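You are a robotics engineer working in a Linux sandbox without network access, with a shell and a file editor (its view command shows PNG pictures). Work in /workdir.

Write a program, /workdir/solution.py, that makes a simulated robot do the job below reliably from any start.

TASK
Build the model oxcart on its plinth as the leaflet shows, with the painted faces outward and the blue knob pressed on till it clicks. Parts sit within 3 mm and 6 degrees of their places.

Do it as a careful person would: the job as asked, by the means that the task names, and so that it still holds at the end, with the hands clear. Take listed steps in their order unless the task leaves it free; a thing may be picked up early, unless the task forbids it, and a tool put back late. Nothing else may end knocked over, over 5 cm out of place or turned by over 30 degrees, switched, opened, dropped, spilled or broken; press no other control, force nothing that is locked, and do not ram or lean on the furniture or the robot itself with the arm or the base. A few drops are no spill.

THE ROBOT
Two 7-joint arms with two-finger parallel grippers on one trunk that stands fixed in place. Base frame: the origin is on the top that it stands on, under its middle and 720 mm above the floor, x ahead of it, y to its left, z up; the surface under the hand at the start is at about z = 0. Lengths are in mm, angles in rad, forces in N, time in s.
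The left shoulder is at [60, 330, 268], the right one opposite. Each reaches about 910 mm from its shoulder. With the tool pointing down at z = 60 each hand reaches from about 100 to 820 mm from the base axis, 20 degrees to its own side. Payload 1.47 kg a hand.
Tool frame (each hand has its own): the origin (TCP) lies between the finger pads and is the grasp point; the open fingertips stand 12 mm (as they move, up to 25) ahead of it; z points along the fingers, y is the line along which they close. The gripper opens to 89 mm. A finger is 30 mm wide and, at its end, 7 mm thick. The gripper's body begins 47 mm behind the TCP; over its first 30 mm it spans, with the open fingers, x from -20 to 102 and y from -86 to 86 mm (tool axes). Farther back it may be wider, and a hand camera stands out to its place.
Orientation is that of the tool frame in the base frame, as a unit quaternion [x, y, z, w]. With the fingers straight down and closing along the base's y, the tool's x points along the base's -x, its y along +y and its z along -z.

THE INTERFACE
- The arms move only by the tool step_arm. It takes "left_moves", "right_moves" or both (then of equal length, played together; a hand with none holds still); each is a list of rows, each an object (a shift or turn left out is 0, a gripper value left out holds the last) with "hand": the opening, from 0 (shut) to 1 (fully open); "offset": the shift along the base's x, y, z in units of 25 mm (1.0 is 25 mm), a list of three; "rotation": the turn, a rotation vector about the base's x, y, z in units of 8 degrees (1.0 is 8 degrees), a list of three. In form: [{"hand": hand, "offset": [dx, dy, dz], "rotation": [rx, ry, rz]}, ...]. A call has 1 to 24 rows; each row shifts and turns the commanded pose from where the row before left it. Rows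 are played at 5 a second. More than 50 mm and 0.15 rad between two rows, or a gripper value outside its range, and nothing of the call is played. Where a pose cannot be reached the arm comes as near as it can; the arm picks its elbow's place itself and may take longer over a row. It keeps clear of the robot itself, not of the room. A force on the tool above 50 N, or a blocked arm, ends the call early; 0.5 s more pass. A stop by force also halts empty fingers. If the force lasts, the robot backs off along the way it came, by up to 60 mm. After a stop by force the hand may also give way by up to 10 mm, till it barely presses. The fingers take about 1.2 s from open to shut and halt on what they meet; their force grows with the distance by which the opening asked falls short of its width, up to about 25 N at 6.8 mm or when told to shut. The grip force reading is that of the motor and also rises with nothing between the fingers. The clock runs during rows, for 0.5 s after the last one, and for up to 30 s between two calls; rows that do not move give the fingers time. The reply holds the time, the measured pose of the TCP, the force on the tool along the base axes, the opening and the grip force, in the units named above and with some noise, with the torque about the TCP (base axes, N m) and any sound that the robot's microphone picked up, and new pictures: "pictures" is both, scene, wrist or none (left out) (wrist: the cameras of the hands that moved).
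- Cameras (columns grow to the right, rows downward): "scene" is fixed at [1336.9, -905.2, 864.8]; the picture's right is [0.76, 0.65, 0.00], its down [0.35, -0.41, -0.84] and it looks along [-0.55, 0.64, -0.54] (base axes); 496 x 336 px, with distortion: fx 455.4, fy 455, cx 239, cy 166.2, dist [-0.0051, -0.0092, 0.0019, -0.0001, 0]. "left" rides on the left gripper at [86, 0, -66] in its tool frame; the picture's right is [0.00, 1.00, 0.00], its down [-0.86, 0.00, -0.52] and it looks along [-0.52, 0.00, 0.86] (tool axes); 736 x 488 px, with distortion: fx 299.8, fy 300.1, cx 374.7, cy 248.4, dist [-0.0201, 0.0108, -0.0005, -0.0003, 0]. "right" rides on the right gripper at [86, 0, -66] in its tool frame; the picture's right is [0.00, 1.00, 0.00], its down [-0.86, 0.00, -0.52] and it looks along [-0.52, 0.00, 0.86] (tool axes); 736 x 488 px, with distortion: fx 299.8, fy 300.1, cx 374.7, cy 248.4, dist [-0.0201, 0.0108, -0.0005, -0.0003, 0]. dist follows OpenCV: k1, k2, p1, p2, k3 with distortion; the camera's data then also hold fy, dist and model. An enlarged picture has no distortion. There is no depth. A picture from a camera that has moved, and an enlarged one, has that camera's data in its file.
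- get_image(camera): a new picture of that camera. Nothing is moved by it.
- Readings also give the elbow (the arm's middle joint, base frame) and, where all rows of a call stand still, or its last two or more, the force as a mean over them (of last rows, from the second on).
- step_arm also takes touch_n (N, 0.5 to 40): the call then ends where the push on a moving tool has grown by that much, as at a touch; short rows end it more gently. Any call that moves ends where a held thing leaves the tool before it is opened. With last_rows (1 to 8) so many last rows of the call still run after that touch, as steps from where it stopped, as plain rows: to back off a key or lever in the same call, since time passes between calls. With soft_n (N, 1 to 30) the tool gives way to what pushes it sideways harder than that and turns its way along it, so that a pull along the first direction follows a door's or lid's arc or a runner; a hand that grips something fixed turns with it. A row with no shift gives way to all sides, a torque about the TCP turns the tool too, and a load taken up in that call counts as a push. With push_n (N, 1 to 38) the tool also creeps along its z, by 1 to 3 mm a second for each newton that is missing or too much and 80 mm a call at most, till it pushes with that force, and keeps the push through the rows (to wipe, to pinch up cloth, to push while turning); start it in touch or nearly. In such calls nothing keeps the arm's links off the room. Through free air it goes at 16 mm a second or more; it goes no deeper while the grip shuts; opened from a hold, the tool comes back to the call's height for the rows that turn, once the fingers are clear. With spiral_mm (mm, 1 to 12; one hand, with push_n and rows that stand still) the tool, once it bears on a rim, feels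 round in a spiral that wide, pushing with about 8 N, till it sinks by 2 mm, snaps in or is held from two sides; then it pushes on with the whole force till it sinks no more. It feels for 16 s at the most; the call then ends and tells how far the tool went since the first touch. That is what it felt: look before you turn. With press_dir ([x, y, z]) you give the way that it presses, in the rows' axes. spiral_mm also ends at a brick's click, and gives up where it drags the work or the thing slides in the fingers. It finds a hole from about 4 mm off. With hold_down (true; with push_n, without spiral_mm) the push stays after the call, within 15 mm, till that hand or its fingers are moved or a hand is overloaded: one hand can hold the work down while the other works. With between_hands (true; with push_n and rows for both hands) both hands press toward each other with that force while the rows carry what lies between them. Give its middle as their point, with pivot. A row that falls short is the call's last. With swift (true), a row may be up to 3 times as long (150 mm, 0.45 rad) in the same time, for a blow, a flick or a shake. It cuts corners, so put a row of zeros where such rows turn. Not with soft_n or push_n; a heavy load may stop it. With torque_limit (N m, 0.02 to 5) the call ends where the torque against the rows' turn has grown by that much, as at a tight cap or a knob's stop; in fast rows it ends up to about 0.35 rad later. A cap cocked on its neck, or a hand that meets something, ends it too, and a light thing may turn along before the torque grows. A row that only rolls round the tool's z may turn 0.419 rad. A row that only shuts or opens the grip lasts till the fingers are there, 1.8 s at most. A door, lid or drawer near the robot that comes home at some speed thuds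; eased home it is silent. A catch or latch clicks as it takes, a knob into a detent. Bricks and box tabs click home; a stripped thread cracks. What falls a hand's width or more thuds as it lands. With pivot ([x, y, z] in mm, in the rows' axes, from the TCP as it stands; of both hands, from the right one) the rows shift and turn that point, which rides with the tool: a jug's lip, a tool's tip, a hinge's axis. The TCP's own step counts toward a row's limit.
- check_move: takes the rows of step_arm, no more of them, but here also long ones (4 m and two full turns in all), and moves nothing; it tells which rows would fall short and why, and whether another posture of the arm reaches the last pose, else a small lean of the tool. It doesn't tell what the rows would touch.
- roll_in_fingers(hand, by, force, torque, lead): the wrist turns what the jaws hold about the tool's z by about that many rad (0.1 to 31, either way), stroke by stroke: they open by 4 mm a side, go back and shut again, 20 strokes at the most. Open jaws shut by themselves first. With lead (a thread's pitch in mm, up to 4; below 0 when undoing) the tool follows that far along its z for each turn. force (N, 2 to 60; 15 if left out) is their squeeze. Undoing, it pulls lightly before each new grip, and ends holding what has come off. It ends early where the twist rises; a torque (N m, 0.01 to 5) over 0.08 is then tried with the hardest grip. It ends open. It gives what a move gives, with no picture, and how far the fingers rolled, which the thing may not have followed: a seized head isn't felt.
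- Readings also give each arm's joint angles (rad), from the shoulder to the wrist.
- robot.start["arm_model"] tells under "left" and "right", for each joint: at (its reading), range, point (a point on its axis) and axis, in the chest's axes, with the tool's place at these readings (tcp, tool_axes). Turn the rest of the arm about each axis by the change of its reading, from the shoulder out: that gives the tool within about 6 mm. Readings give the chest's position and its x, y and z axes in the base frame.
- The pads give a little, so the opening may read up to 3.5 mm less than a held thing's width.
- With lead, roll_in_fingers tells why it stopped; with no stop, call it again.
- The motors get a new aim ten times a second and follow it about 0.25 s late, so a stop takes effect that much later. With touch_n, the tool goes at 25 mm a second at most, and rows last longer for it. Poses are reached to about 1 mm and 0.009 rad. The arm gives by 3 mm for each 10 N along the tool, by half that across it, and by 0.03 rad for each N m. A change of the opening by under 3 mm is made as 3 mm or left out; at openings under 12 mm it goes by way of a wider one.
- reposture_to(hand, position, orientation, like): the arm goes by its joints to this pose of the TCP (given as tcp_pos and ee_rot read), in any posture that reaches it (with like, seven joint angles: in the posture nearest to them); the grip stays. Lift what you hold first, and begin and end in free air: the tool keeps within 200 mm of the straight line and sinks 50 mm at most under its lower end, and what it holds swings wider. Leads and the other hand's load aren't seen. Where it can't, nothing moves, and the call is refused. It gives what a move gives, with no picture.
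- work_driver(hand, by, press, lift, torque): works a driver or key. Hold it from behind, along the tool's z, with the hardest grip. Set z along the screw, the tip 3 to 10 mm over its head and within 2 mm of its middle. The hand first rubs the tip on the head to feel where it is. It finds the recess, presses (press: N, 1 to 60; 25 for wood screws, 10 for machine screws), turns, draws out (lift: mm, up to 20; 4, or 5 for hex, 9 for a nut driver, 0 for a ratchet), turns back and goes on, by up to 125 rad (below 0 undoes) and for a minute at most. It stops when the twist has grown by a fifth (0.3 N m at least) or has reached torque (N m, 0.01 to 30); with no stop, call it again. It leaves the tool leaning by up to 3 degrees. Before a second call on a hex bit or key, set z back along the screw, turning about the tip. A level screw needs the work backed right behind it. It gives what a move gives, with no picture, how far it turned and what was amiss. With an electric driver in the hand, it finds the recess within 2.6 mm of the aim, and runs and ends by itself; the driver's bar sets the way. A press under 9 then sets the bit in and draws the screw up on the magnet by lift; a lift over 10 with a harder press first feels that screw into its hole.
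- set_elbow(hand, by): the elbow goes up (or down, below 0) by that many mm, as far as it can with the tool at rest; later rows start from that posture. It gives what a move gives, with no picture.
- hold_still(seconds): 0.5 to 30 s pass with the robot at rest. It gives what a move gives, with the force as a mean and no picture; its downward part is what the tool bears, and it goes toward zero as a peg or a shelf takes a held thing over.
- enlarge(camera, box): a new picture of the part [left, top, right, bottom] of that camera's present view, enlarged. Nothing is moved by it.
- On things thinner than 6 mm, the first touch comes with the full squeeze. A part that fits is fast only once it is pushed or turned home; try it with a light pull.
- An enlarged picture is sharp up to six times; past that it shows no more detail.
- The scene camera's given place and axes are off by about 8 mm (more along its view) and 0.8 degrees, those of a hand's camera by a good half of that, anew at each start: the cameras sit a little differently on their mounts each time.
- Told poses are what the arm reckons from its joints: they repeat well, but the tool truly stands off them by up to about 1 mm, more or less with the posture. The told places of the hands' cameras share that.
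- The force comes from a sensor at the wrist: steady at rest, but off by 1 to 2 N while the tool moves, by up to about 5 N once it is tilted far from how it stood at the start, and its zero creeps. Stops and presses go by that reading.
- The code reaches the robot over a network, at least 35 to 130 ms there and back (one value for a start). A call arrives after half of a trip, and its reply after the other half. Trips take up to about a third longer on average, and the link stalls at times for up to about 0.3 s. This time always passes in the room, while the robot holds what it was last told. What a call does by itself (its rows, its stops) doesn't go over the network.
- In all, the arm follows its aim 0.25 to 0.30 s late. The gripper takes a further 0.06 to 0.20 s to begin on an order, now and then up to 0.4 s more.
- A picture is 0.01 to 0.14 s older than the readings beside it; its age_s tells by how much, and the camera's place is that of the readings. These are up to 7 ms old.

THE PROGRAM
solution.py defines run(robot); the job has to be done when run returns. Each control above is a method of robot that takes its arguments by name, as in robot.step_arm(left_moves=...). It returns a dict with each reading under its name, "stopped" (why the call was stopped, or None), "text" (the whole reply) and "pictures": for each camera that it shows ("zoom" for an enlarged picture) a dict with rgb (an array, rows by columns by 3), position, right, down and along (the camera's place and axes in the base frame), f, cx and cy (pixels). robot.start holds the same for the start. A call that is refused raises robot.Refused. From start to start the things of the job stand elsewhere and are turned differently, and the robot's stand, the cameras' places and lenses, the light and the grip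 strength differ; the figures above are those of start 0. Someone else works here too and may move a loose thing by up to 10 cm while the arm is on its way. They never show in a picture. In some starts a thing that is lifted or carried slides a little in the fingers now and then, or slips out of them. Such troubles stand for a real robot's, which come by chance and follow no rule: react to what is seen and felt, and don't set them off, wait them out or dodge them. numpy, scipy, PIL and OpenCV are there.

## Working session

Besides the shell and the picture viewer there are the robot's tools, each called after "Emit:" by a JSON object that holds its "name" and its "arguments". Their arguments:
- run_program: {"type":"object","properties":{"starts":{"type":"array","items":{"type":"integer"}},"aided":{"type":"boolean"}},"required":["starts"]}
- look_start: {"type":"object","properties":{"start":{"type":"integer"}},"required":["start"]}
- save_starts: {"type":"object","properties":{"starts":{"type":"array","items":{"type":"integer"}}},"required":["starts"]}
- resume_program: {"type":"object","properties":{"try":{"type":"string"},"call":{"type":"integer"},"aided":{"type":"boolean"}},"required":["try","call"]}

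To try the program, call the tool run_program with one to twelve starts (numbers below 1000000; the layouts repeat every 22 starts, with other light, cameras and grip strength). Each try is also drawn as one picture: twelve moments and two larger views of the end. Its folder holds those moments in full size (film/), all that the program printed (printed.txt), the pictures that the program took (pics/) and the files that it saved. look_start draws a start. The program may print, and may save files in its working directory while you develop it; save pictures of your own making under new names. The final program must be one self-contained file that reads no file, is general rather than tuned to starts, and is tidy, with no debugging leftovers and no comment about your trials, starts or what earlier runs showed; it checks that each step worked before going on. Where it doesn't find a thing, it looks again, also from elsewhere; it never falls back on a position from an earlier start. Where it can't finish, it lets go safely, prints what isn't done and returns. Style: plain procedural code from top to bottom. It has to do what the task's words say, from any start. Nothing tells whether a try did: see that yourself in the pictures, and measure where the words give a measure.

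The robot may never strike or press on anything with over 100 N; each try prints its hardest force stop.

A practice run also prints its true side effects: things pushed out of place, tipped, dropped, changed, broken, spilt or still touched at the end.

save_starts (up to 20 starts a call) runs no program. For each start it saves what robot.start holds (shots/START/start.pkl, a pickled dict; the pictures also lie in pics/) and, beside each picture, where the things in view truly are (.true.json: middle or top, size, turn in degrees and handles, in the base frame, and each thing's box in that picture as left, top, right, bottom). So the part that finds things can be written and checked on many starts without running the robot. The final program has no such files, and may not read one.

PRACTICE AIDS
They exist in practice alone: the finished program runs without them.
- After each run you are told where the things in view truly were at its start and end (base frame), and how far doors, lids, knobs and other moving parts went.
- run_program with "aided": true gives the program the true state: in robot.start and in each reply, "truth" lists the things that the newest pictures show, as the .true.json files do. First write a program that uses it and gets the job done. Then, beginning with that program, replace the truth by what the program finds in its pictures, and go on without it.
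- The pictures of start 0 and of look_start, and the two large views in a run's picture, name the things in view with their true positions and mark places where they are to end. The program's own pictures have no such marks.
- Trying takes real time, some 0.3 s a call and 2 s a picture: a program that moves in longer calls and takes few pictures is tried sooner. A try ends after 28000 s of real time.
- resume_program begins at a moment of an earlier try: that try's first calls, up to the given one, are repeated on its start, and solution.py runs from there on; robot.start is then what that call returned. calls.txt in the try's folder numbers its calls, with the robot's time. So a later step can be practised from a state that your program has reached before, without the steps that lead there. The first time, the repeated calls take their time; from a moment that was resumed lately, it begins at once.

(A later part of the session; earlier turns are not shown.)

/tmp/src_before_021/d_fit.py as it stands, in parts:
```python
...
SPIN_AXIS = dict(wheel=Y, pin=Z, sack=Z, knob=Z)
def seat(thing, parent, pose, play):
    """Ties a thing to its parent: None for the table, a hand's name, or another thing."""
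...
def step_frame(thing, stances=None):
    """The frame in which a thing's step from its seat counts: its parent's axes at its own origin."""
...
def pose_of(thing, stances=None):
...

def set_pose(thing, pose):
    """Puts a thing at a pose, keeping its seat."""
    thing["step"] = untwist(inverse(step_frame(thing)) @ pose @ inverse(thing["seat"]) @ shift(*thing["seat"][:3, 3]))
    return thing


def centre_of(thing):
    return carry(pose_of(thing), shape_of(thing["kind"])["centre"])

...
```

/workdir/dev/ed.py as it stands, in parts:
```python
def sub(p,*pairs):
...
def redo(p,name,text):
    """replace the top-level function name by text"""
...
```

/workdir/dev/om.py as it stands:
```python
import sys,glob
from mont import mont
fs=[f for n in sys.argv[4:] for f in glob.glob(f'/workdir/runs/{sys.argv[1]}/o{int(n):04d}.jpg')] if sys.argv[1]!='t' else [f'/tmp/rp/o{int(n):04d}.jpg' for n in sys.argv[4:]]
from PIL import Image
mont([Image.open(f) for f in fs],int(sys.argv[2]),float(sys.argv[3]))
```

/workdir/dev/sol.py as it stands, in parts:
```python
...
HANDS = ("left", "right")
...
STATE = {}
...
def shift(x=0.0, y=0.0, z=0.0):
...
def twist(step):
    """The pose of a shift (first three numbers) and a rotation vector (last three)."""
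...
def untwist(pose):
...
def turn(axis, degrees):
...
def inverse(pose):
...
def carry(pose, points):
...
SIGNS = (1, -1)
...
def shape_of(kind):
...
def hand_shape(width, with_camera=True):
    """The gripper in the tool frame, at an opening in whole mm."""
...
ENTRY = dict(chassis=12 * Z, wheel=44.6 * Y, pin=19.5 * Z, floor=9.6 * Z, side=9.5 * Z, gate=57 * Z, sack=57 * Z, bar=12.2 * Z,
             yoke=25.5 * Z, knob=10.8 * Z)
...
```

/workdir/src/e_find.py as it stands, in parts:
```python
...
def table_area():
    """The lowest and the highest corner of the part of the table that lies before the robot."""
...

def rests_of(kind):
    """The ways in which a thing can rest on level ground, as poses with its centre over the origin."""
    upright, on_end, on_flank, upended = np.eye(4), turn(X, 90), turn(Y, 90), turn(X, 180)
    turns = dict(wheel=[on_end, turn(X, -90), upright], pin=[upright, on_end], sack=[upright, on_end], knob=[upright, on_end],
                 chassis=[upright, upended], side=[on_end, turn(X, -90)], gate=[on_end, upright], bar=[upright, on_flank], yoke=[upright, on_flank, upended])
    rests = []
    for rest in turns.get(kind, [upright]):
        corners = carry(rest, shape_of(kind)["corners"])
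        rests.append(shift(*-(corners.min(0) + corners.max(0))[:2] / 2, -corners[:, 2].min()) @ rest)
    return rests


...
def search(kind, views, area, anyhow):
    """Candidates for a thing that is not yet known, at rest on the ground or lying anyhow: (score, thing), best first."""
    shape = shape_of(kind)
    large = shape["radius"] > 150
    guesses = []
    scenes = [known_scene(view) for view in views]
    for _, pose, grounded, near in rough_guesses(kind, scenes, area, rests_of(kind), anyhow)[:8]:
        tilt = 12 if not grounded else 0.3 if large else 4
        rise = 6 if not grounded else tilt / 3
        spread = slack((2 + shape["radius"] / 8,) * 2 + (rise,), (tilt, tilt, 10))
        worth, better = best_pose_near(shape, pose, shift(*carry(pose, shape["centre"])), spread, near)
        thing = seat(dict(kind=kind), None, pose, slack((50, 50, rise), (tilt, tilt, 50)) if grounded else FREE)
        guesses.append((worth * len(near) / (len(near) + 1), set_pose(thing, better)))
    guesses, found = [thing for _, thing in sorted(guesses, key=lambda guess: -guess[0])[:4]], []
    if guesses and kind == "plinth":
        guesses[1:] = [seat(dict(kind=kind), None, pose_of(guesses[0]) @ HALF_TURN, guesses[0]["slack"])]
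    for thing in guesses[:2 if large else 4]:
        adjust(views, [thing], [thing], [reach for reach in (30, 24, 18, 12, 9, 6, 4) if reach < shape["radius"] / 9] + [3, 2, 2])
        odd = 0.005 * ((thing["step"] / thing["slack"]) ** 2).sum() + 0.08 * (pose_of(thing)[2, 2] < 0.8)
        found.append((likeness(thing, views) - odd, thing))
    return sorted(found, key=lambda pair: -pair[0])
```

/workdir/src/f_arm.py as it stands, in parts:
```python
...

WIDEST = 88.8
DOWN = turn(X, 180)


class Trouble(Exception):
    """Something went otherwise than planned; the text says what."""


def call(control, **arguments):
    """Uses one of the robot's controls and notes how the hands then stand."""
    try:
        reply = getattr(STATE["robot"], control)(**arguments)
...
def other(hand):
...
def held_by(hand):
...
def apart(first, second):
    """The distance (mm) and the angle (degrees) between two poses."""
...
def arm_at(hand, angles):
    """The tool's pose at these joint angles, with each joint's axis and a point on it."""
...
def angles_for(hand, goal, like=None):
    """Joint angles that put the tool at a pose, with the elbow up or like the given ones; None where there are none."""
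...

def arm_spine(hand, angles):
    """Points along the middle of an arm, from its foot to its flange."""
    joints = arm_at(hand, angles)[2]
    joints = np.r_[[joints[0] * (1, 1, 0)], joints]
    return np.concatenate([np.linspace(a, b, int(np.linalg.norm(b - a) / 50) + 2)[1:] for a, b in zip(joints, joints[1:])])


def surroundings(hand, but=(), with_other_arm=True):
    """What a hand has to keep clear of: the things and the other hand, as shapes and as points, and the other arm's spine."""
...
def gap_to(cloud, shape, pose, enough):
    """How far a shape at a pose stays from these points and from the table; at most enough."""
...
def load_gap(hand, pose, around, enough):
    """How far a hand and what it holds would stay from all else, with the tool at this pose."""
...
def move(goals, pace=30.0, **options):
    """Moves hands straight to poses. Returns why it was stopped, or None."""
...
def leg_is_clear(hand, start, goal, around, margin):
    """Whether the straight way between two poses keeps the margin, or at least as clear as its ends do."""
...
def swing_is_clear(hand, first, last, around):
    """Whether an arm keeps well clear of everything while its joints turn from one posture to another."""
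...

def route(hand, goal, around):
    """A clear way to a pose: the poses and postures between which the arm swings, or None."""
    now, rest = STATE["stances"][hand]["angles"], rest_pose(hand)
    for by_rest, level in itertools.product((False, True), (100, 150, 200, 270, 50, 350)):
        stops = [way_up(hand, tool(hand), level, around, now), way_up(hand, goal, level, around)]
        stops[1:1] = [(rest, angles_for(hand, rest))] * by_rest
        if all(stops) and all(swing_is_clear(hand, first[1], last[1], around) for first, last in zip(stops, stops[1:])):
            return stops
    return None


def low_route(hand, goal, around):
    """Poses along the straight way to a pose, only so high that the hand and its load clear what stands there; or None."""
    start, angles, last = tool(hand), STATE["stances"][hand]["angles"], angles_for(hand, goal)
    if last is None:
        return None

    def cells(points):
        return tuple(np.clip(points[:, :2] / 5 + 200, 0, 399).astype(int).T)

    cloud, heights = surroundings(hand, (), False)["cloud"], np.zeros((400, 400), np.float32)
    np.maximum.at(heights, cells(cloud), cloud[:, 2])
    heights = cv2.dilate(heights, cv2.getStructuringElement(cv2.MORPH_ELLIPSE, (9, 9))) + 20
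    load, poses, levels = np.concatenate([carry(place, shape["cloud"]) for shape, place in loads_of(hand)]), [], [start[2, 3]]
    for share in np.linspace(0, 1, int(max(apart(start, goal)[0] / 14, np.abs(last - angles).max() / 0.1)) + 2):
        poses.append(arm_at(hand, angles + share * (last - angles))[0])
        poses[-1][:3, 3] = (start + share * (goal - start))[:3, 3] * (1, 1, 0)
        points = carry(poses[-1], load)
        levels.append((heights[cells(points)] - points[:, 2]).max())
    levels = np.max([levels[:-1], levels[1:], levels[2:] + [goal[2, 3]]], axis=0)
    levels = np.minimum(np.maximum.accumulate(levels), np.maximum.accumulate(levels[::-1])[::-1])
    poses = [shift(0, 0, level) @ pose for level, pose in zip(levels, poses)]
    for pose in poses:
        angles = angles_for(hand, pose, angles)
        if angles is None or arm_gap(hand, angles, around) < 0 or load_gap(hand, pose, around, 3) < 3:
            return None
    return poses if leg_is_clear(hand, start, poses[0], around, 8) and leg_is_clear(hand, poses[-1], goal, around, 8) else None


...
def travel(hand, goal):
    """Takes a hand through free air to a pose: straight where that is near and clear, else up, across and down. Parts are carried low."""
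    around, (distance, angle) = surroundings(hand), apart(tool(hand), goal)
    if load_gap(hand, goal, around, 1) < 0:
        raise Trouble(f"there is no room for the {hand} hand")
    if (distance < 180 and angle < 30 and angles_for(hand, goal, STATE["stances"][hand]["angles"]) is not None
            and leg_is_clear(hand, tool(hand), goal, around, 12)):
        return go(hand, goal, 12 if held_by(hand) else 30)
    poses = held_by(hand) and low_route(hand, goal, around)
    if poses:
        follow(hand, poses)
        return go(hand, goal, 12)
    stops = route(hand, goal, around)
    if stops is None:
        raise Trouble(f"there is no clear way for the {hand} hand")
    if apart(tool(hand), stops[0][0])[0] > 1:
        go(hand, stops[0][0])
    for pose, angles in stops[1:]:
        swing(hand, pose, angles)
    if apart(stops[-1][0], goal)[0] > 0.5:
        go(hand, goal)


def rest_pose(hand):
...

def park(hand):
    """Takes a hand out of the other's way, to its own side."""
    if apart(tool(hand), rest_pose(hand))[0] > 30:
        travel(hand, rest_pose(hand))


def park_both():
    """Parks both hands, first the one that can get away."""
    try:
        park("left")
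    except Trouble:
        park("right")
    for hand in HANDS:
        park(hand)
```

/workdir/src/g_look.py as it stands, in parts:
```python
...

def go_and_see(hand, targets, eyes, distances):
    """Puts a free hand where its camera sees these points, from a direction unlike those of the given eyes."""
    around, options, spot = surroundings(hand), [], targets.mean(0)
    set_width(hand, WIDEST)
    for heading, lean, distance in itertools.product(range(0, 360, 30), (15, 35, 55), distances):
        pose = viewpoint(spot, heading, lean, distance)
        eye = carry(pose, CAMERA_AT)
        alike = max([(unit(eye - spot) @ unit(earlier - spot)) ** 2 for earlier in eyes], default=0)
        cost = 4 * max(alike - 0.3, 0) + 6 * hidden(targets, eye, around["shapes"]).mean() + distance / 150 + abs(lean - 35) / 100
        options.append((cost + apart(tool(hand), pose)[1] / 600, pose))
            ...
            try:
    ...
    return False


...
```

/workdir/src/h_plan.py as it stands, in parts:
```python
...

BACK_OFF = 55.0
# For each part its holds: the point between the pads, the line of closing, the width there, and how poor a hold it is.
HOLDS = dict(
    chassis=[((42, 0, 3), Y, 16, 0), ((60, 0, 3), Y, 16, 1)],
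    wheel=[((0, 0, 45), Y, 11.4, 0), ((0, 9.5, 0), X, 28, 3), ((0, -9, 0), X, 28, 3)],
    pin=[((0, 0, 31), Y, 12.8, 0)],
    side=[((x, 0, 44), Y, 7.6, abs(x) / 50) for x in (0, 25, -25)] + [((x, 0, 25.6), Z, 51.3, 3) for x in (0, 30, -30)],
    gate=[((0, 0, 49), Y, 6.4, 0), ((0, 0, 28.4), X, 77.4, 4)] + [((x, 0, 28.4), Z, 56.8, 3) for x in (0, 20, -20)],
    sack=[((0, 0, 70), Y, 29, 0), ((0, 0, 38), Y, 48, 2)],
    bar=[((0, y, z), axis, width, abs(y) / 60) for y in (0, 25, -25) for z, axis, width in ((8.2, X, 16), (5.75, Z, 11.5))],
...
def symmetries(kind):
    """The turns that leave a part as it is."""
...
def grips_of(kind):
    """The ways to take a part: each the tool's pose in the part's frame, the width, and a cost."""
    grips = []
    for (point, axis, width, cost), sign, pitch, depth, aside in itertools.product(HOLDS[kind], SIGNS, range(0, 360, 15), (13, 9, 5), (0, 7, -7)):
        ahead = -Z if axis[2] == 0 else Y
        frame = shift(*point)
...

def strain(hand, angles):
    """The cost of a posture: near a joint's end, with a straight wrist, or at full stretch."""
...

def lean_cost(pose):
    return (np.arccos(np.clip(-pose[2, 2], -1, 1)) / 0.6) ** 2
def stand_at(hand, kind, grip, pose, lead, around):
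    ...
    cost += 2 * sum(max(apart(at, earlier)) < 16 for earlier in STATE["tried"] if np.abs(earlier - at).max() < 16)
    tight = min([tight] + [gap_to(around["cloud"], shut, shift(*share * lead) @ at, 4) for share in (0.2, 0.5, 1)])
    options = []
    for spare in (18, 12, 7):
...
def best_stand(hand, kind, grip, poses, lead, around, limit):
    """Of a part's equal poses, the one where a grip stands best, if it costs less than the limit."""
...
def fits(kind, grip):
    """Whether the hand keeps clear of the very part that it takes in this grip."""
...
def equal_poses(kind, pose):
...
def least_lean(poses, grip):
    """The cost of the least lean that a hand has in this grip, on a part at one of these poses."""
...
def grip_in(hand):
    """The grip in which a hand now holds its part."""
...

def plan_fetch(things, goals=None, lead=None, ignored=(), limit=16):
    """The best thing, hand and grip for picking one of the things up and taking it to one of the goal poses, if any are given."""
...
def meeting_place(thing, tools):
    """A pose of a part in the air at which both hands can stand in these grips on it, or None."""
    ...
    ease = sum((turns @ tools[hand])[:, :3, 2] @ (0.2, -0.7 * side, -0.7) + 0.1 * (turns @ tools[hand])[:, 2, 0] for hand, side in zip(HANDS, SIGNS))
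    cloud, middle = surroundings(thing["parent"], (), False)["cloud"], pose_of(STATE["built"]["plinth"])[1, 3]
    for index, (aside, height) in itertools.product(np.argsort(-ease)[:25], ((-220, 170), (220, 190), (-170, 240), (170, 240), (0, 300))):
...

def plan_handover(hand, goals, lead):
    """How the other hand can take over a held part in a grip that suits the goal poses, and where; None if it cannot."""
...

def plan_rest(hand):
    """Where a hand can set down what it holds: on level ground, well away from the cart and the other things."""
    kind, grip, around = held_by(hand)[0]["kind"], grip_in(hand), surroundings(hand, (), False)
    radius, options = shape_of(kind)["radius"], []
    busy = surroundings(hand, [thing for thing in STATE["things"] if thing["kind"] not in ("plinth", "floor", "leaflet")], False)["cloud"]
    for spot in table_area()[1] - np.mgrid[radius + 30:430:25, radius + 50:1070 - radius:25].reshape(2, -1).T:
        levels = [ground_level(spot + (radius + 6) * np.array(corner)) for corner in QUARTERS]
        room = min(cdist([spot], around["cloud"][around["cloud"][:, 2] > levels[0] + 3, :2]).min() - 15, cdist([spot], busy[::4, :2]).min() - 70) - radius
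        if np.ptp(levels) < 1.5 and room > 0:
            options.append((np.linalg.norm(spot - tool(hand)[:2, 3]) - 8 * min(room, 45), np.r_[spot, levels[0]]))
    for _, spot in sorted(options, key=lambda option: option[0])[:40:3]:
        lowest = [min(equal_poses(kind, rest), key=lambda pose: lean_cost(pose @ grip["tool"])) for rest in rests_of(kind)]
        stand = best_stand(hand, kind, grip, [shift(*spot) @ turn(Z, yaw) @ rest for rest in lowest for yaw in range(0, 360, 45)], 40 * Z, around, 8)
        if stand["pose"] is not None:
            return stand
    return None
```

```bash
cd /workdir/dev; ./lg 022_start5 100 204 130 | cut -c1-130 | head -52
```

```text
 100 step24 r[462.5 -195.8 236.3 88.8 0.4] w10.8 F[0 0 -0.9] 
 101 step21 r[414.7 52.6 212 -177.4 0.2] w10.8 F[0.1 -0.1 -1] 
 102 step6 t12 r[414.5 51.5 146.6 -177.5 0.1] w10.8 F[0.4 0 -0.6] 
 103 repo l[522.6 101.8 367.6 30.2 14.9] w88.8 F[-0.2 0.2 0.1] 
 fit [105, 107] plinth[0.2 -0.2 -0 -0 -0.1 -0.1][0.96 0.69 221] wheel[-0.4 0.1 -0.4 0.5 -0 0.3][0.6 0.5 333]
 108 step1 t12 r[418.2 51.9 145.4 -177.9 3.7] w10.8 F[0 0 -1] 
 fit [110, 112] plinth[0.1 0.1 0 -0 -0 0.2][0.95 0.74 232] wheel[1.5 0.4 2.8 -0.3 0 0.2][0.85 0.64 373]
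 113 step1 t12 r[418.8 50.2 142.5 -178 3.6] w10.8 F[0.1 0.3 -1] 
 before [-1.3 46.6 0.6 0.3 0.1 -0.1]
 114 step24 t4 r[417.9 44.4 142.7 -177.7 3.5] w11.2 F[0.1 0.2 -0.9] TOUCH
 116 step24 t4 r[418.2 39.5 143.2 -177.6 3.6] w11.2 F[-0.2 0.8 -0.4] TOUCH
 118 step24 t4 r[418.6 33.2 141.9 -178.1 3.8] w10.8 F[0.1 0 -0.9] TOUCH
 120 step20 t4 r[418.8 31.9 142.7 -177.9 3.5] w10.8 F[-0.1 0.1 -0.9] TOUCH
 after [-0.7 28.4 0.4 -0.3 0.1 -0.1] left 28.4
 122 step3 t12 r[417.8 52.9 141.9 -177.9 3.6] w10.8 F[0 -0.4 -0.4] 
 fit [124, 126] plinth[-0.5 -2.6 0 0.1 0.1 0.3][0.9 0.73 219] wheel[3.7 0.3 6.3 -0.6 -0 -0.4][0.48 0.38 362]
 127 step3 t12 r[413.9 47.5 135.6 -178.2 12] w11.2 F[-0.6 -0.6 2.4] 
 before [-0 47.9 -0.1 -0.1 -0.3 -0.4]
 128 step24 t4 r[415.7 29.6 134.1 -178.1 12] w11.2 F[-0.1 0.2 -1] TOUCH
 130 step20 t4 r[415.5 28.5 133.8 -178.6 11.7] w11.2 F[0.2 0.1 -0.7] TOUCH
 132 step20 t4 r[415.9 27.5 133.9 -178.5 11.6] w11.2 F[0 0.1 -0.9] TOUCH
 134 step19 t4 r[416.5 26.1 134.6 -178.4 11.7] w11.2 F[0.1 0.1 -0.8] TOUCH
 after [-1.6 26.4 1 -0.3 0 -0.2] left 26.4
 136 step3 t12 r[415.1 49 136.2 -178.3 11.9] w11.2 F[-0.1 -1.3 2.2] 
 137 step1 t12 r[413.5 49.6 135.8 -178.6 11.9] w11.2 F[-0.1 -0.5 3.6] 
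 fit [139, 141] plinth[-0.3 -1.7 -0 -0 -0 -0.1][0.69 0.72 210] wheel[3.2 0 4.1 -0.3 0 -0.1][0.53 0.47 381]
 142 step2 t12 r[418.5 46.1 135.1 -178.6 3.5] w11.2 F[-1.3 -3.1 11.2] 
 143 step1 t12 r[418.8 47.3 135.2 -178.7 3.2] w11.2 F[-2.6 -5.4 20.5] 
 TROUBLE 143 the right hand does not reach its place
 145 step5 t12 r[415.8 44.9 181.2 -178.7 2.4] w11.2 F[0.1 0 -1] 
 146 step2 t12 r[418.7 47.4 195.5 -178.7 3.2] w11.2 F[0 0.1 -0.8] 
== left wheel call 146 cpu 102
 147 repo l[329.9 480.5 299.6 -89.9 0.1] w88.8 F[0.1 0 0.2] 
 148 step5 t12 r[417.7 47 147 -178.7 3.2] w11.2 F[0 0.1 -1] 
 149 repo l[548 113.8 268.4 30 35] w88.8 F[0.1 -0.2 -0.1] 
 fit [151, 153] plinth[0.2 -3.6 0 0.1 0.1 0.7][0.88 0.7 204] wheel[-0 -0.8 -1.1 0.3 -0 -0.5][0.47 0.4 399]
 154 step1 t12 r[420.4 43.1 147.2 -177.3 2.2] w11.2 F[-0.2 -0.1 -0.7] 
 fit [156, 158] plinth[-0.1 -0 -0 0 0 0][0.91 0.71 209] wheel[0.5 -0.3 3 0.1 -0 -0.2][0.5 0.42 397]
 159 step1 t12 r[419.9 42.1 143.9 -177.5 2.1] w11.2 F[0.1 -0.2 -0.7] 
 before [0.1 47.9 0.5 -0.3 -0.2 0.1]
 160 step24 t4 r[420.6 26.7 144.9 -177.5 1.9] w11.2 F[-0.2 0.1 -0.8] TOUCH
 162 step22 t4 r[421 25.1 144.3 -177.3 2] w11.2 F[-0.1 0 -0.9] TOUCH
 164 step21 t4 r[421.1 21.2 145.3 -177.4 2.2] w11.2 F[0.1 0.1 -0.9] TOUCH
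 166 step19 t4 r[421.5 19.9 144.5 -177.4 2.2] w10.8 F[0 0 -0.9] TOUCH
 after [-0.3 26.1 -0.5 -0.1 0.1 -0] left 26.1
 168 step3 t12 r[420.1 43.3 144.3 -177.4 2.1] w10.8 F[0.1 -0.1 -0.7] 
 fit [170, 172] plinth[-0.7 -1.8 0 -0.2 -0 0.3][0.73 0.67 211] wheel[1.4 0.1 3.2 -0.2 0 0.1][0.49 0.45 396]
 173 step1 t12 r[415.7 40.3 140.1 -176.1 2.3] w10.8 F[0.1 -0.1 -0.9] 
 before [-0.2 48 0.3 0.1 0.1 -0.3]
 174 step24 t4 r[416.9 17.9 140.9 -176 2.4] w10.8 F[0.1 0 -0.8] TOUCH
 176 step18 t4 r[417.5 16.5 140.3 -176.5 2.2] w10.0 F[-0.1 0.2 -0.6] TOUCH
 TROUBLE 177 the wheel slipped out of the fingers
```

```bash
cd /workdir/dev; python om.py 022_start5 2 0.9 105 107 110 112 124 126
```

```text
(no output)
```

View /tmp/m.png

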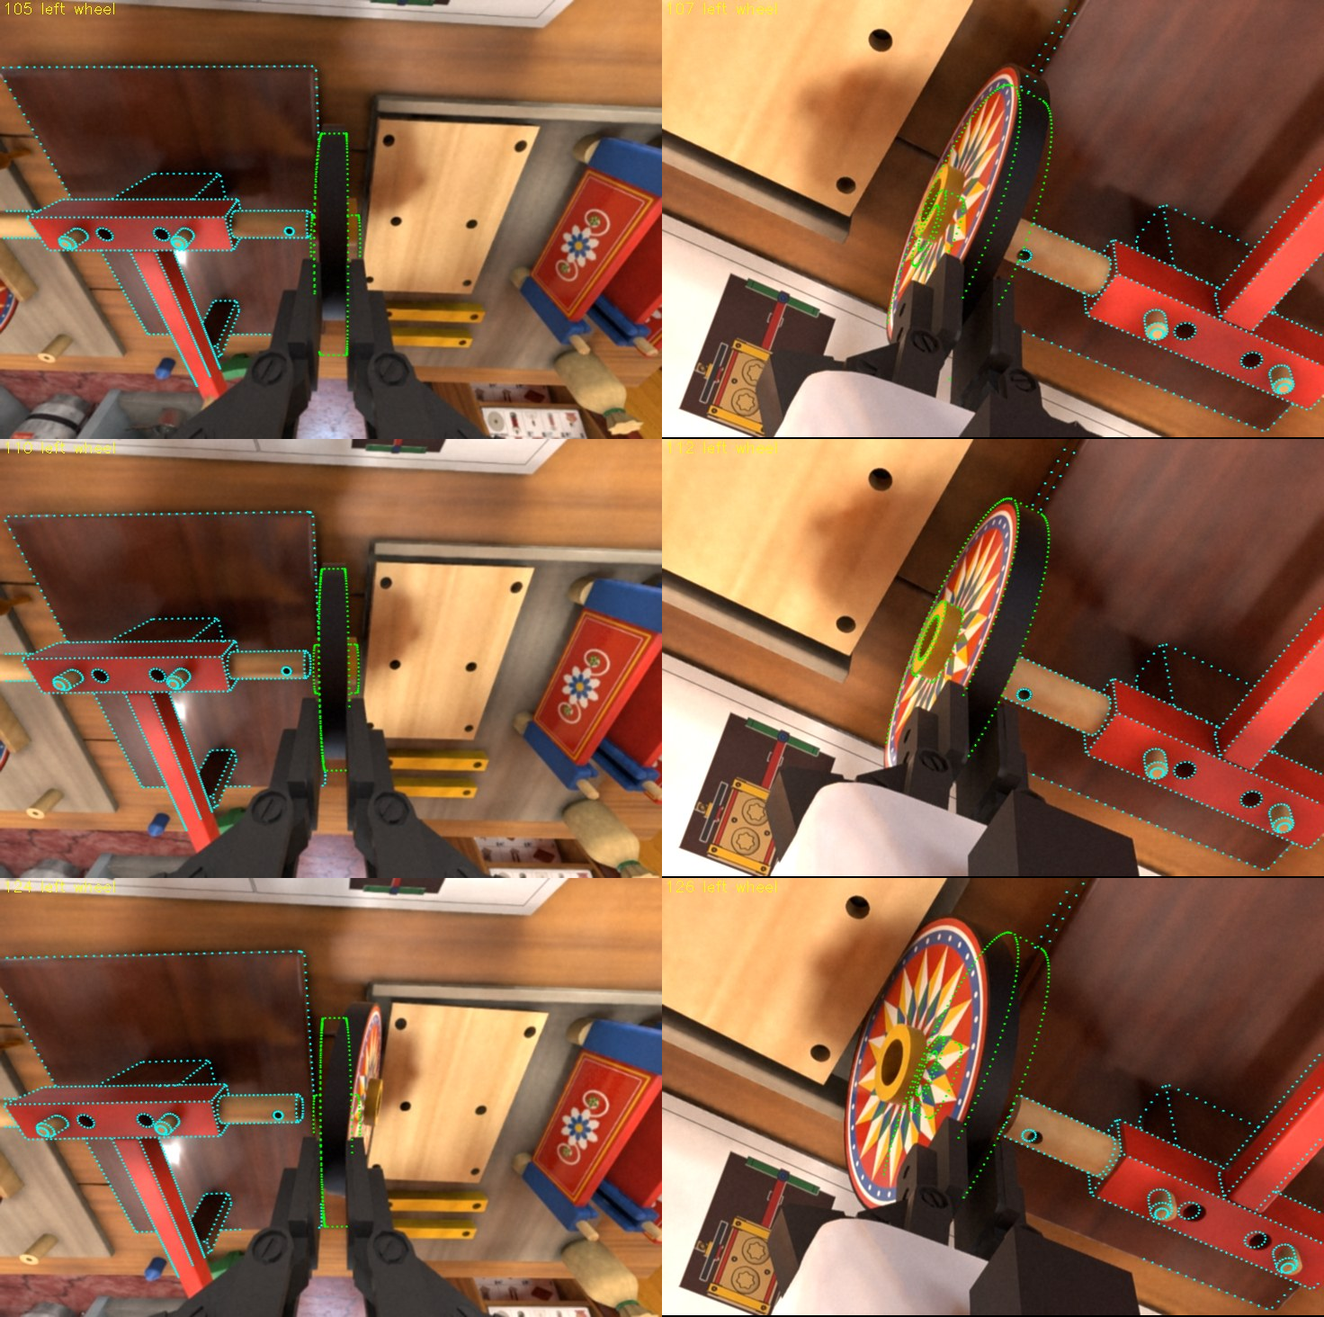

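```bash
cd /workdir/dev; cp -r ../src /tmp/src_after_022
cat > /tmp/e1.py <<'E'
from ed import *
F='src/f_arm.py'
sub(F,'''class Trouble(Exception):
    """Something went otherwise than planned; the text says what."""
''','''class Trouble(Exception):
    """Something went otherwise than planned; the text says what."""


class NoWay(Trouble):
    """A hand cannot get to a place; nothing has moved."""
''')
redo(F,'way_up','''
def way_up(hand, pose, like, level, aside, around):
    """A pose in free air over the given one, where the hand and its load clear this level, with its joint angles; or None."""
    lowest = load_gap(hand, shift(0, -pose[1, 3], 0) @ pose, dict(cloud=np.zeros((0, 3))), 500)
    raised = shift(*aside, max(level - lowest, 0)) @ pose
    angles = angles_for(hand, raised, like)
    if angles is not None and swing_is_clear(hand, angles, angles, around) and leg_is_clear(hand, pose, raised, around, 6 if any(aside) else 12):
        return raised, angles
    return None


def way_on(hand, angles, around):
    """Some pose, with its joint angles, to which an arm can swing from this posture; or None."""
    dice, rest = STATE["dice"], angles_for(hand, rest_pose(hand))
    further = (angles + dice.random() * (rest - angles) * (dice.random(7) < 0.6) + dice.normal(0, 0.15, 7)) * (1, 1, 0, 1, 1, 1, 1)
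    pose = arm_at(hand, further)[0]
    return (pose, further) if strain(hand, further) < 1 and pose[0, 3] > 280 and swing_is_clear(hand, angles, further, around) else None
''')
redo(F,'route','''
def route(hand, goal, around):
    """A clear way to a pose, sought from both of its ends: the poses and postures between which the arm swings, or None."""
    dice, trees, ends = STATE["dice"], ([], []), ((tool(hand), STATE["stances"][hand]["angles"]), (goal, None))
    for attempt, side in itertools.product(range(150), (0, 1)):
        if attempt < 6 or attempt % 3 == 0 or not trees[side]:
            aside = dice.normal(0, 45, 2) * (attempt >= 6)
            path = [way_up(hand, *ends[side], (100, 150, 200, 270, 50, 350, 120)[attempt % 7], aside, around)]
        else:
            path = trees[side][dice.integers(len(trees[side]))]
            path = path + [way_on(hand, path[-1][1], around)]
        if path[-1] and not any(np.allclose(path[-1][0], known[-1][0]) for known in trees[side]):
            trees[side].append(path)
            for facing in sorted(trees[1 - side], key=lambda known: np.abs(known[-1][1] - path[-1][1])[:6].sum())[:4]:
                if swing_is_clear(hand, path[-1][1], facing[-1][1], around):
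                    return (path + facing[::-1])[::1 - 2 * side]
    return None
''')
sub(F,'raise Trouble(f"there is no room for the {hand} hand")','raise NoWay(f"there is no room for the {hand} hand")',
 'raise Trouble(f"there is no clear way for the {hand} hand")','raise NoWay(f"there is no clear way for the {hand} hand")')
redo(F,'park','''
def park(hand):
    """Takes a hand out of the other's way, to its own side. If the other one hems it in, that one goes first."""
    if apart(tool(hand), rest_pose(hand))[0] > 30:
        try:
            travel(hand, rest_pose(hand))
        except NoWay:
            for each in (other(hand), hand):
                travel(each, rest_pose(each))
''')
redo(F,'park_both','')
s=open('/workdir/src/h_plan.py').read(); a=s.index('def strain('); b=s.index('def lean_cost'); strain=s[a:b]
open('/workdir/src/h_plan.py','w').write(s[:a]+s[b:])
sub(F,'def arm_spine(',strain+'def arm_spine(')
s=open('/workdir/'+F).read().rstrip('\n')+'\n'; open('/workdir/'+F,'w').write(s)
sub('src/k_knob.py','''    park_both()
    for each in order:
''','''    for each in HANDS:
        park(each)
    for each in order:
''','''    park_both()
    if not''','''    for each in order[::-1]:
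        park(each)
    if not''')

D='src/d_fit.py'
redo(D,'set_pose','''
def set_pose(thing, pose):
    """Puts a thing at a pose, keeping its seat. A round thing is not turned about its own axis."""
    axis = SPIN_AXIS.get(thing["kind"], np.zeros(3))
    pose = pose @ twist(np.r_[0, 0, 0, axis * (untwist(inverse(pose) @ pose_of(thing))[3:] @ axis)])
    thing["step"] = untwist(inverse(step_frame(thing)) @ pose @ inverse(thing["seat"]) @ shift(*thing["seat"][:3, 3]))
    return thing
''')

G='src/g_look.py'
sub(G,'''def go_and_see(hand, targets, eyes, distances):
    """Puts a free hand where its camera sees these points, from a direction unlike those of the given eyes."""
    around, options, spot = surroundings(hand), [], targets.mean(0)
''','''def go_and_see(hand, targets, eyes, distances, sweep=()):
    """Puts a free hand where its camera sees these points, from a direction unlike those of the given eyes.

    It keeps out of the sweep, the (shape, pose) pairs through which the other hand is going to move.
    """
    around, options, spot = surroundings(hand), [], targets.mean(0)
    around["cloud"] = np.concatenate([around["cloud"]] + [carry(pose, shape["cloud"]) for shape, pose in sweep])
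''','''            except Trouble:
                continue
    return False''','''            except NoWay:
                continue
    return False''')

H='src/h_plan.py'
sub(H,'''    chassis=[((42, 0, 3), Y, 16, 0), ((60, 0, 3), Y, 16, 1)],
    wheel=[((0, 0, 45), Y, 11.4, 0), ((0, 9.5, 0), X, 28, 3), ((0, -9, 0), X, 28, 3)],
    pin=[((0, 0, 31), Y, 12.8, 0)],
    side=[((x, 0, 44), Y, 7.6, abs(x) / 50) for x in (0, 25, -25)] + [((x, 0, 25.6), Z, 51.3, 3) for x in (0, 30, -30)],
    gate=[((0, 0, 49), Y, 6.4, 0), ((0, 0, 28.4), X, 77.4, 4)] + [((x, 0, 28.4), Z, 56.8, 3) for x in (0, 20, -20)],
''','''    chassis=[((42, 0, 3), Y, 16, 0), ((60, 0, 3), Y, 16, 1), ((85, 0, 3), Y, 16, 3)] + [((0, s * 42, 0), X, 22, 4) for s in SIGNS],
    wheel=[((0, 0, 31), Y, 11.4, 0), ((0, 0, 45), Y, 11.4, 2), ((0, 10, 0), X, 28, 3), ((0, -10, 0), X, 28, 3)],
    pin=[((0, 0, 31), Y, 12.8, 0), ((0, 0, 2), Y, 4.7, 2)],
    side=[((x, 0, z), Y, 7.6, abs(x) / 50 + (z > 40)) for x in (0, 25, -25) for z in (30, 44)] + [((x, 0, 25.6), Z, 51.3, 3) for x in (0, 30, -30)],
    gate=[((0, 0, 36), Y, 6.4, 0), ((0, 0, 49), Y, 6.4, 1), ((0, 0, 28.4), X, 77.4, 4)] + [((x, 0, 28.4), Z, 56.8, 3) for x in (0, 20, -20)],
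''','''    sack=[((0, 0, 70), Y, 29, 0), ((0, 0, 38), Y, 48, 2)],''','''    sack=[((0, 0, 70), Y, 29, 0), ((0, 0, 38), Y, 48, 2), ((0, 0, 22), Y, 48, 2.5)],''',
'''    for (point, axis, width, cost), sign, pitch, depth, aside in itertools.product(HOLDS[kind], SIGNS, range(0, 360, 15), (13, 9, 5), (0, 7, -7)):
''','''    on_pad = [*itertools.product((13, 9, 5), (0, 7, -7)), (3.5, 0), (3.5, 11), (3.5, -11)]
    for (point, axis, width, cost), sign, pitch, (depth, aside) in itertools.product(HOLDS[kind], SIGNS, range(0, 360, 15), on_pad):
''',
'''    tight = min([tight] + [gap_to(around["cloud"], shut, shift(*share * lead) @ at, 4) for share in (0.2, 0.5, 1)])
''','''    tight = min([tight, gap_to(cloud, hand_shape(PEEPING), back, 4)] + [gap_to(around["cloud"], shut, shift(*share * lead) @ at, 4) for share in (0.2, 0.5, 1)])
''','''BACK_OFF = 55.0
''','''# How far a hand stands back from a part to look at it, and how wide it opens for that.
BACK_OFF, PEEPING = 55.0, 60
''')
redo(H,'plan_fetch','''
def way_off(thing):
    """The shift that frees a part from where it lies: off the axle for a wheel that sits on it, else straight up."""
    if thing["kind"] == "wheel" and "chassis" in STATE["built"]:
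        chassis = pose_of(STATE["built"]["chassis"])
        x, y, z = (inverse(chassis) @ pose_of(thing))[:3, 3]
        if np.hypot(x, z) < 10 and abs(y) < 114:
            return chassis[:3, 1] * (np.copysign(118, y) - y)
    return max(40, ENTRY[thing["kind"]][2] + 5) * Z


def sweep_of(stand, grip):
    """The (shape, pose) pairs through which an open hand moves to a stand."""
    return [(hand_shape(round(max(stand["opening"], PEEPING * (back > 50)))), stand["pose"] @ grip["tool"] @ shift(0, 0, -back)) for back in (0, 25, BACK_OFF)]


def plan_fetch(things, goals=None, lead=None, handover=False, ignored=(), limit=16):
    """The best thing, hand and grip for picking one of the things up, or None.

    With goal poses, the grip has to suit one of these as well, or else to let the other hand take over in one that does.
    """
    options, best, direct, sequels = [], None, goals and not handover, {}
    for thing in things:
        starts = np.array(equal_poses(thing["kind"], pose_of(thing)))
        for grip in grips_of(thing["kind"]):
            leans = least_lean(starts, grip), least_lean(goals, grip) if direct else 0
            if max(leans) < 4.5:
                options.append((grip["cost"] + sum(leans), leans, thing, starts, grip))
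    around = {(hand, id(thing)): surroundings(hand, [thing, *ignored], False) for hand in HANDS for thing in things}
    takers = {hand: suited_grips(other(hand), things[0]["kind"], goals, lead, [*things, *ignored]) for hand in HANDS if handover}
    for bound, leans, thing, starts, grip in sorted(options, key=lambda option: option[0]):
        if bound > limit - 0.3:
            break
        for hand in HANDS if fits(thing["kind"], grip) else ():
            near, key = around[hand, id(thing)], (hand, id(grip))
            if direct and key not in sequels:
                sequels[key] = best_stand(hand, thing["kind"], grip, goals, lead, near, limit - grip["cost"] - leans[0])
            later = sequels[key] if direct else dict(cost=0, pose=np.eye(4))
            if later["pose"] is None:
                continue
            stand = best_stand(hand, thing["kind"], grip, starts, way_off(thing), near, limit - grip["cost"] - later["cost"])
            if stand["pose"] is not None and (not handover or plan_handover(thing, hand, grip, takers[hand])):
                limit = grip["cost"] + stand["cost"] + later["cost"]
                best = dict(thing=thing, hand=hand, opening=stand["opening"], width=grip["width"], cost=limit,
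                            tool=inverse(pose_of(thing)) @ stand["pose"] @ grip["tool"],
                            sweep=sweep_of(stand, grip) + (sweep_of(later, grip) if direct else []))
    return best
''')
sub(H,'''surroundings(thing["parent"], (), False)["cloud"]''','''surroundings("left", [thing], False)["cloud"]''')
redo(H,'plan_handover','''
def suited_grips(hand, kind, goals, lead, but):
    """The best grips in which a hand can set a part in at one of the goal poses, best first."""
    around, suited = surroundings(hand, but, False), []
    for grip in sorted(grips_of(kind), key=lambda grip: grip["cost"] + least_lean(goals, grip))[:150]:
        stand = best_stand(hand, kind, grip, goals, lead, around, 8) if fits(kind, grip) else dict(pose=None)
        if stand["pose"] is not None:
            suited.append((grip["cost"] + stand["cost"], grip))
    return [grip for _, grip in sorted(suited, key=lambda pair: pair[0])[:40]]


def plan_handover(thing, giver, held, grips):
    """How and where the other hand can take over a part in one of these grips from a hand that has it in the held grip; or None."""
    kind, taker, aloft = thing["kind"], other(giver), shift(0, 0, 1000)
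    in_way = np.concatenate([carry(aloft @ held["tool"] @ shift(0, 0, -back), hand_shape(round(min(held["width"] + spare, WIDEST)))["cloud"])
                             for spare, back in ((0, 0), (12, 0), (12, 25), (12, BACK_OFF))])
    for grip, symmetry in itertools.product(grips, symmetries(kind)[::3 if kind in SPIN_AXIS else 1]):
        opening, at = min(grip["width"] + 14, WIDEST), symmetry @ grip["tool"]
        if all(gap_to(in_way, hand_shape(round(width)), aloft @ at @ shift(0, 0, -back), 4) == 4
               for width, back in ((grip["width"], 0), (opening, 0), (opening, 25), (PEEPING, BACK_OFF), (PEEPING, 130))):
            meeting = meeting_place(thing, {giver: held["tool"], taker: at})
            if meeting is not None:
                return dict(thing=thing, hand=taker, opening=opening, width=grip["width"], tool=at, meeting=meeting, cost=grip["cost"])
    return None
''')
redo(H,'plan_rest','''
def plan_rest(hand):
    """Where a hand can set down what it holds: on level ground, clear of the other things and well away from the cart.

    A part that cannot be laid down in this grip is stood on the ground as it hangs.
    """
    thing, grip, around = held_by(hand)[0], grip_in(hand), surroundings(hand, (), False)
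    kind, (low, high) = thing["kind"], table_area()
    heights = height_map(hand)
    ground = np.zeros_like(heights)
    ground[tuple(slice(*ends) for ends in cells_of(np.array([low + (120, 15), high - 20])))] = 1
    rooms = {level: cv2.distanceTransform((ground * (np.abs(heights - level) < 2.5)).astype(np.uint8), cv2.DIST_L2, 3) * CELL for level in (0, 8)}
    busy = surroundings(hand, [each for each in STATE["things"] if each["kind"] not in ("plinth", "floor", "leaflet")], False)["cloud"][::4, :2]
    spots = np.mgrid[low[0] + 130:high[0]:20, low[1]:high[1]:20].reshape(2, -1).T
    costs = np.linalg.norm(spots - tool(hand)[:2, 3], axis=1) / 4 + 3 * np.maximum(90 + shape_of(kind)["radius"] - cdist(spots, busy).min(1), 0)
    for rests in (rests_of(kind), [on_ground(kind, pose_of(thing))]):
        options, lowest = [], [min(equal_poses(kind, rest), key=lambda pose: lean_cost(pose @ grip["tool"])) for rest in rests]
        for rest, yaw, level in itertools.product(lowest, range(0, 360, 45), rooms):
            pose = turn(Z, yaw) @ rest
            room = rooms[level][cells_of(spots[:, None] + carry(pose, shape_of(kind)["skin"][:150, :3])[:, :2])].min(1)
            options += [(cost + 60 * lean_cost(pose @ grip["tool"]) - 5 * min(free, 45), shift(*spot, level) @ pose)
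                        for spot, cost, free in zip(spots, costs, room) if free > 6 and lean_cost(pose @ grip["tool"]) < 4.5]
        options.sort(key=lambda option: option[0])
        for first in range(0, min(len(options), 400), 20):
            stand = best_stand(hand, kind, grip, [pose for _, pose in options[first:first + 20]], 40 * Z, around, 8)
            if stand["pose"] is not None:
                return stand
    return None
''')
sub('src/e_find.py','''    rests = []
    for rest in turns.get(kind, [upright]):
        corners = carry(rest, shape_of(kind)["corners"])
        rests.append(shift(*-(corners.min(0) + corners.max(0))[:2] / 2, -corners[:, 2].min()) @ rest)
    return rests
''','''    return [on_ground(kind, rest) for rest in turns.get(kind, [upright])]
''','''def rests_of(kind):
    """The ways in which a thing can rest on level ground, as poses with its centre over the origin."""''','''def on_ground(kind, pose):
    """A thing's pose, shifted so that it touches level ground with its centre over the origin."""
    corners = carry(pose, shape_of(kind)["corners"])
    return shift(*-(corners.min(0) + corners.max(0))[:2] / 2, -corners[:, 2].min()) @ pose


def rests_of(kind):
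    """The ways in which a thing can rest on level ground."""''')
sub(F,'''def low_route(''','''def cells_of(points):
    """The cells of the height map over which these points lie."""
    return tuple(np.moveaxis(np.clip(points[..., :2] / CELL + 300, 0, 599).astype(np.int32), -1, 0))


def height_map(hand):
    """How high the things stand on each cell of the table, but for what this hand holds."""
    heights, tops = np.zeros((600, 600), np.float32), []
    for shape, pose in surroundings(hand, (), False)["shapes"]:
        tops += [carry(pose, solid["corners"]) for solid in shape["solids"]]
    for corners in sorted(tops, key=lambda corners: corners[:, 2].max()):
        cv2.fillConvexPoly(heights, cv2.convexHull(np.c_[cells_of(corners)[::-1]]), float(corners[:, 2].max()))
    return heights


def low_route(''','''
    def cells(points):
        return tuple(np.clip(points[:, :2] / 5 + 200, 0, 399).astype(int).T)

    cloud, heights = surroundings(hand, (), False)["cloud"], np.zeros((400, 400), np.float32)
    np.maximum.at(heights, cells(cloud), cloud[:, 2])
    heights = cv2.dilate(heights, cv2.getStructuringElement(cv2.MORPH_ELLIPSE, (9, 9))) + 20
''','''    cloud, heights = surroundings(hand, (), False)["cloud"], np.zeros((600, 600), np.float32)
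    np.maximum.at(heights, cells_of(cloud), cloud[:, 2])
    heights = cv2.dilate(heights, cv2.getStructuringElement(cv2.MORPH_ELLIPSE, (13, 13))) + 20
''','heights[cells(points)]','heights[cells_of(points)]','''WIDEST = 88.8
''','''WIDEST = 88.8
CELL = 3.5
''')
E
./py /tmp/e1.py; tail -22 ../src/f_arm.py; grep -n "park_both" ../src/*
```

```text
        raise NoWay(f"there is no clear way for the {hand} hand")
    if apart(tool(hand), stops[0][0])[0] > 1:
        go(hand, stops[0][0])
    for pose, angles in stops[1:]:
        swing(hand, pose, angles)
    if apart(stops[-1][0], goal)[0] > 0.5:
        go(hand, goal)


def rest_pose(hand):
    side = 1 if hand == "left" else -1
    return shift(330, side * 480, 300) @ turn(Z, -side * 90) @ DOWN


def park(hand):
    """Takes a hand out of the other's way, to its own side. If the other one hems it in, that one goes first."""
    if apart(tool(hand), rest_pose(hand))[0] > 30:
        try:
            travel(hand, rest_pose(hand))
        except NoWay:
            for each in (other(hand), hand):
                travel(each, rest_pose(each))
```

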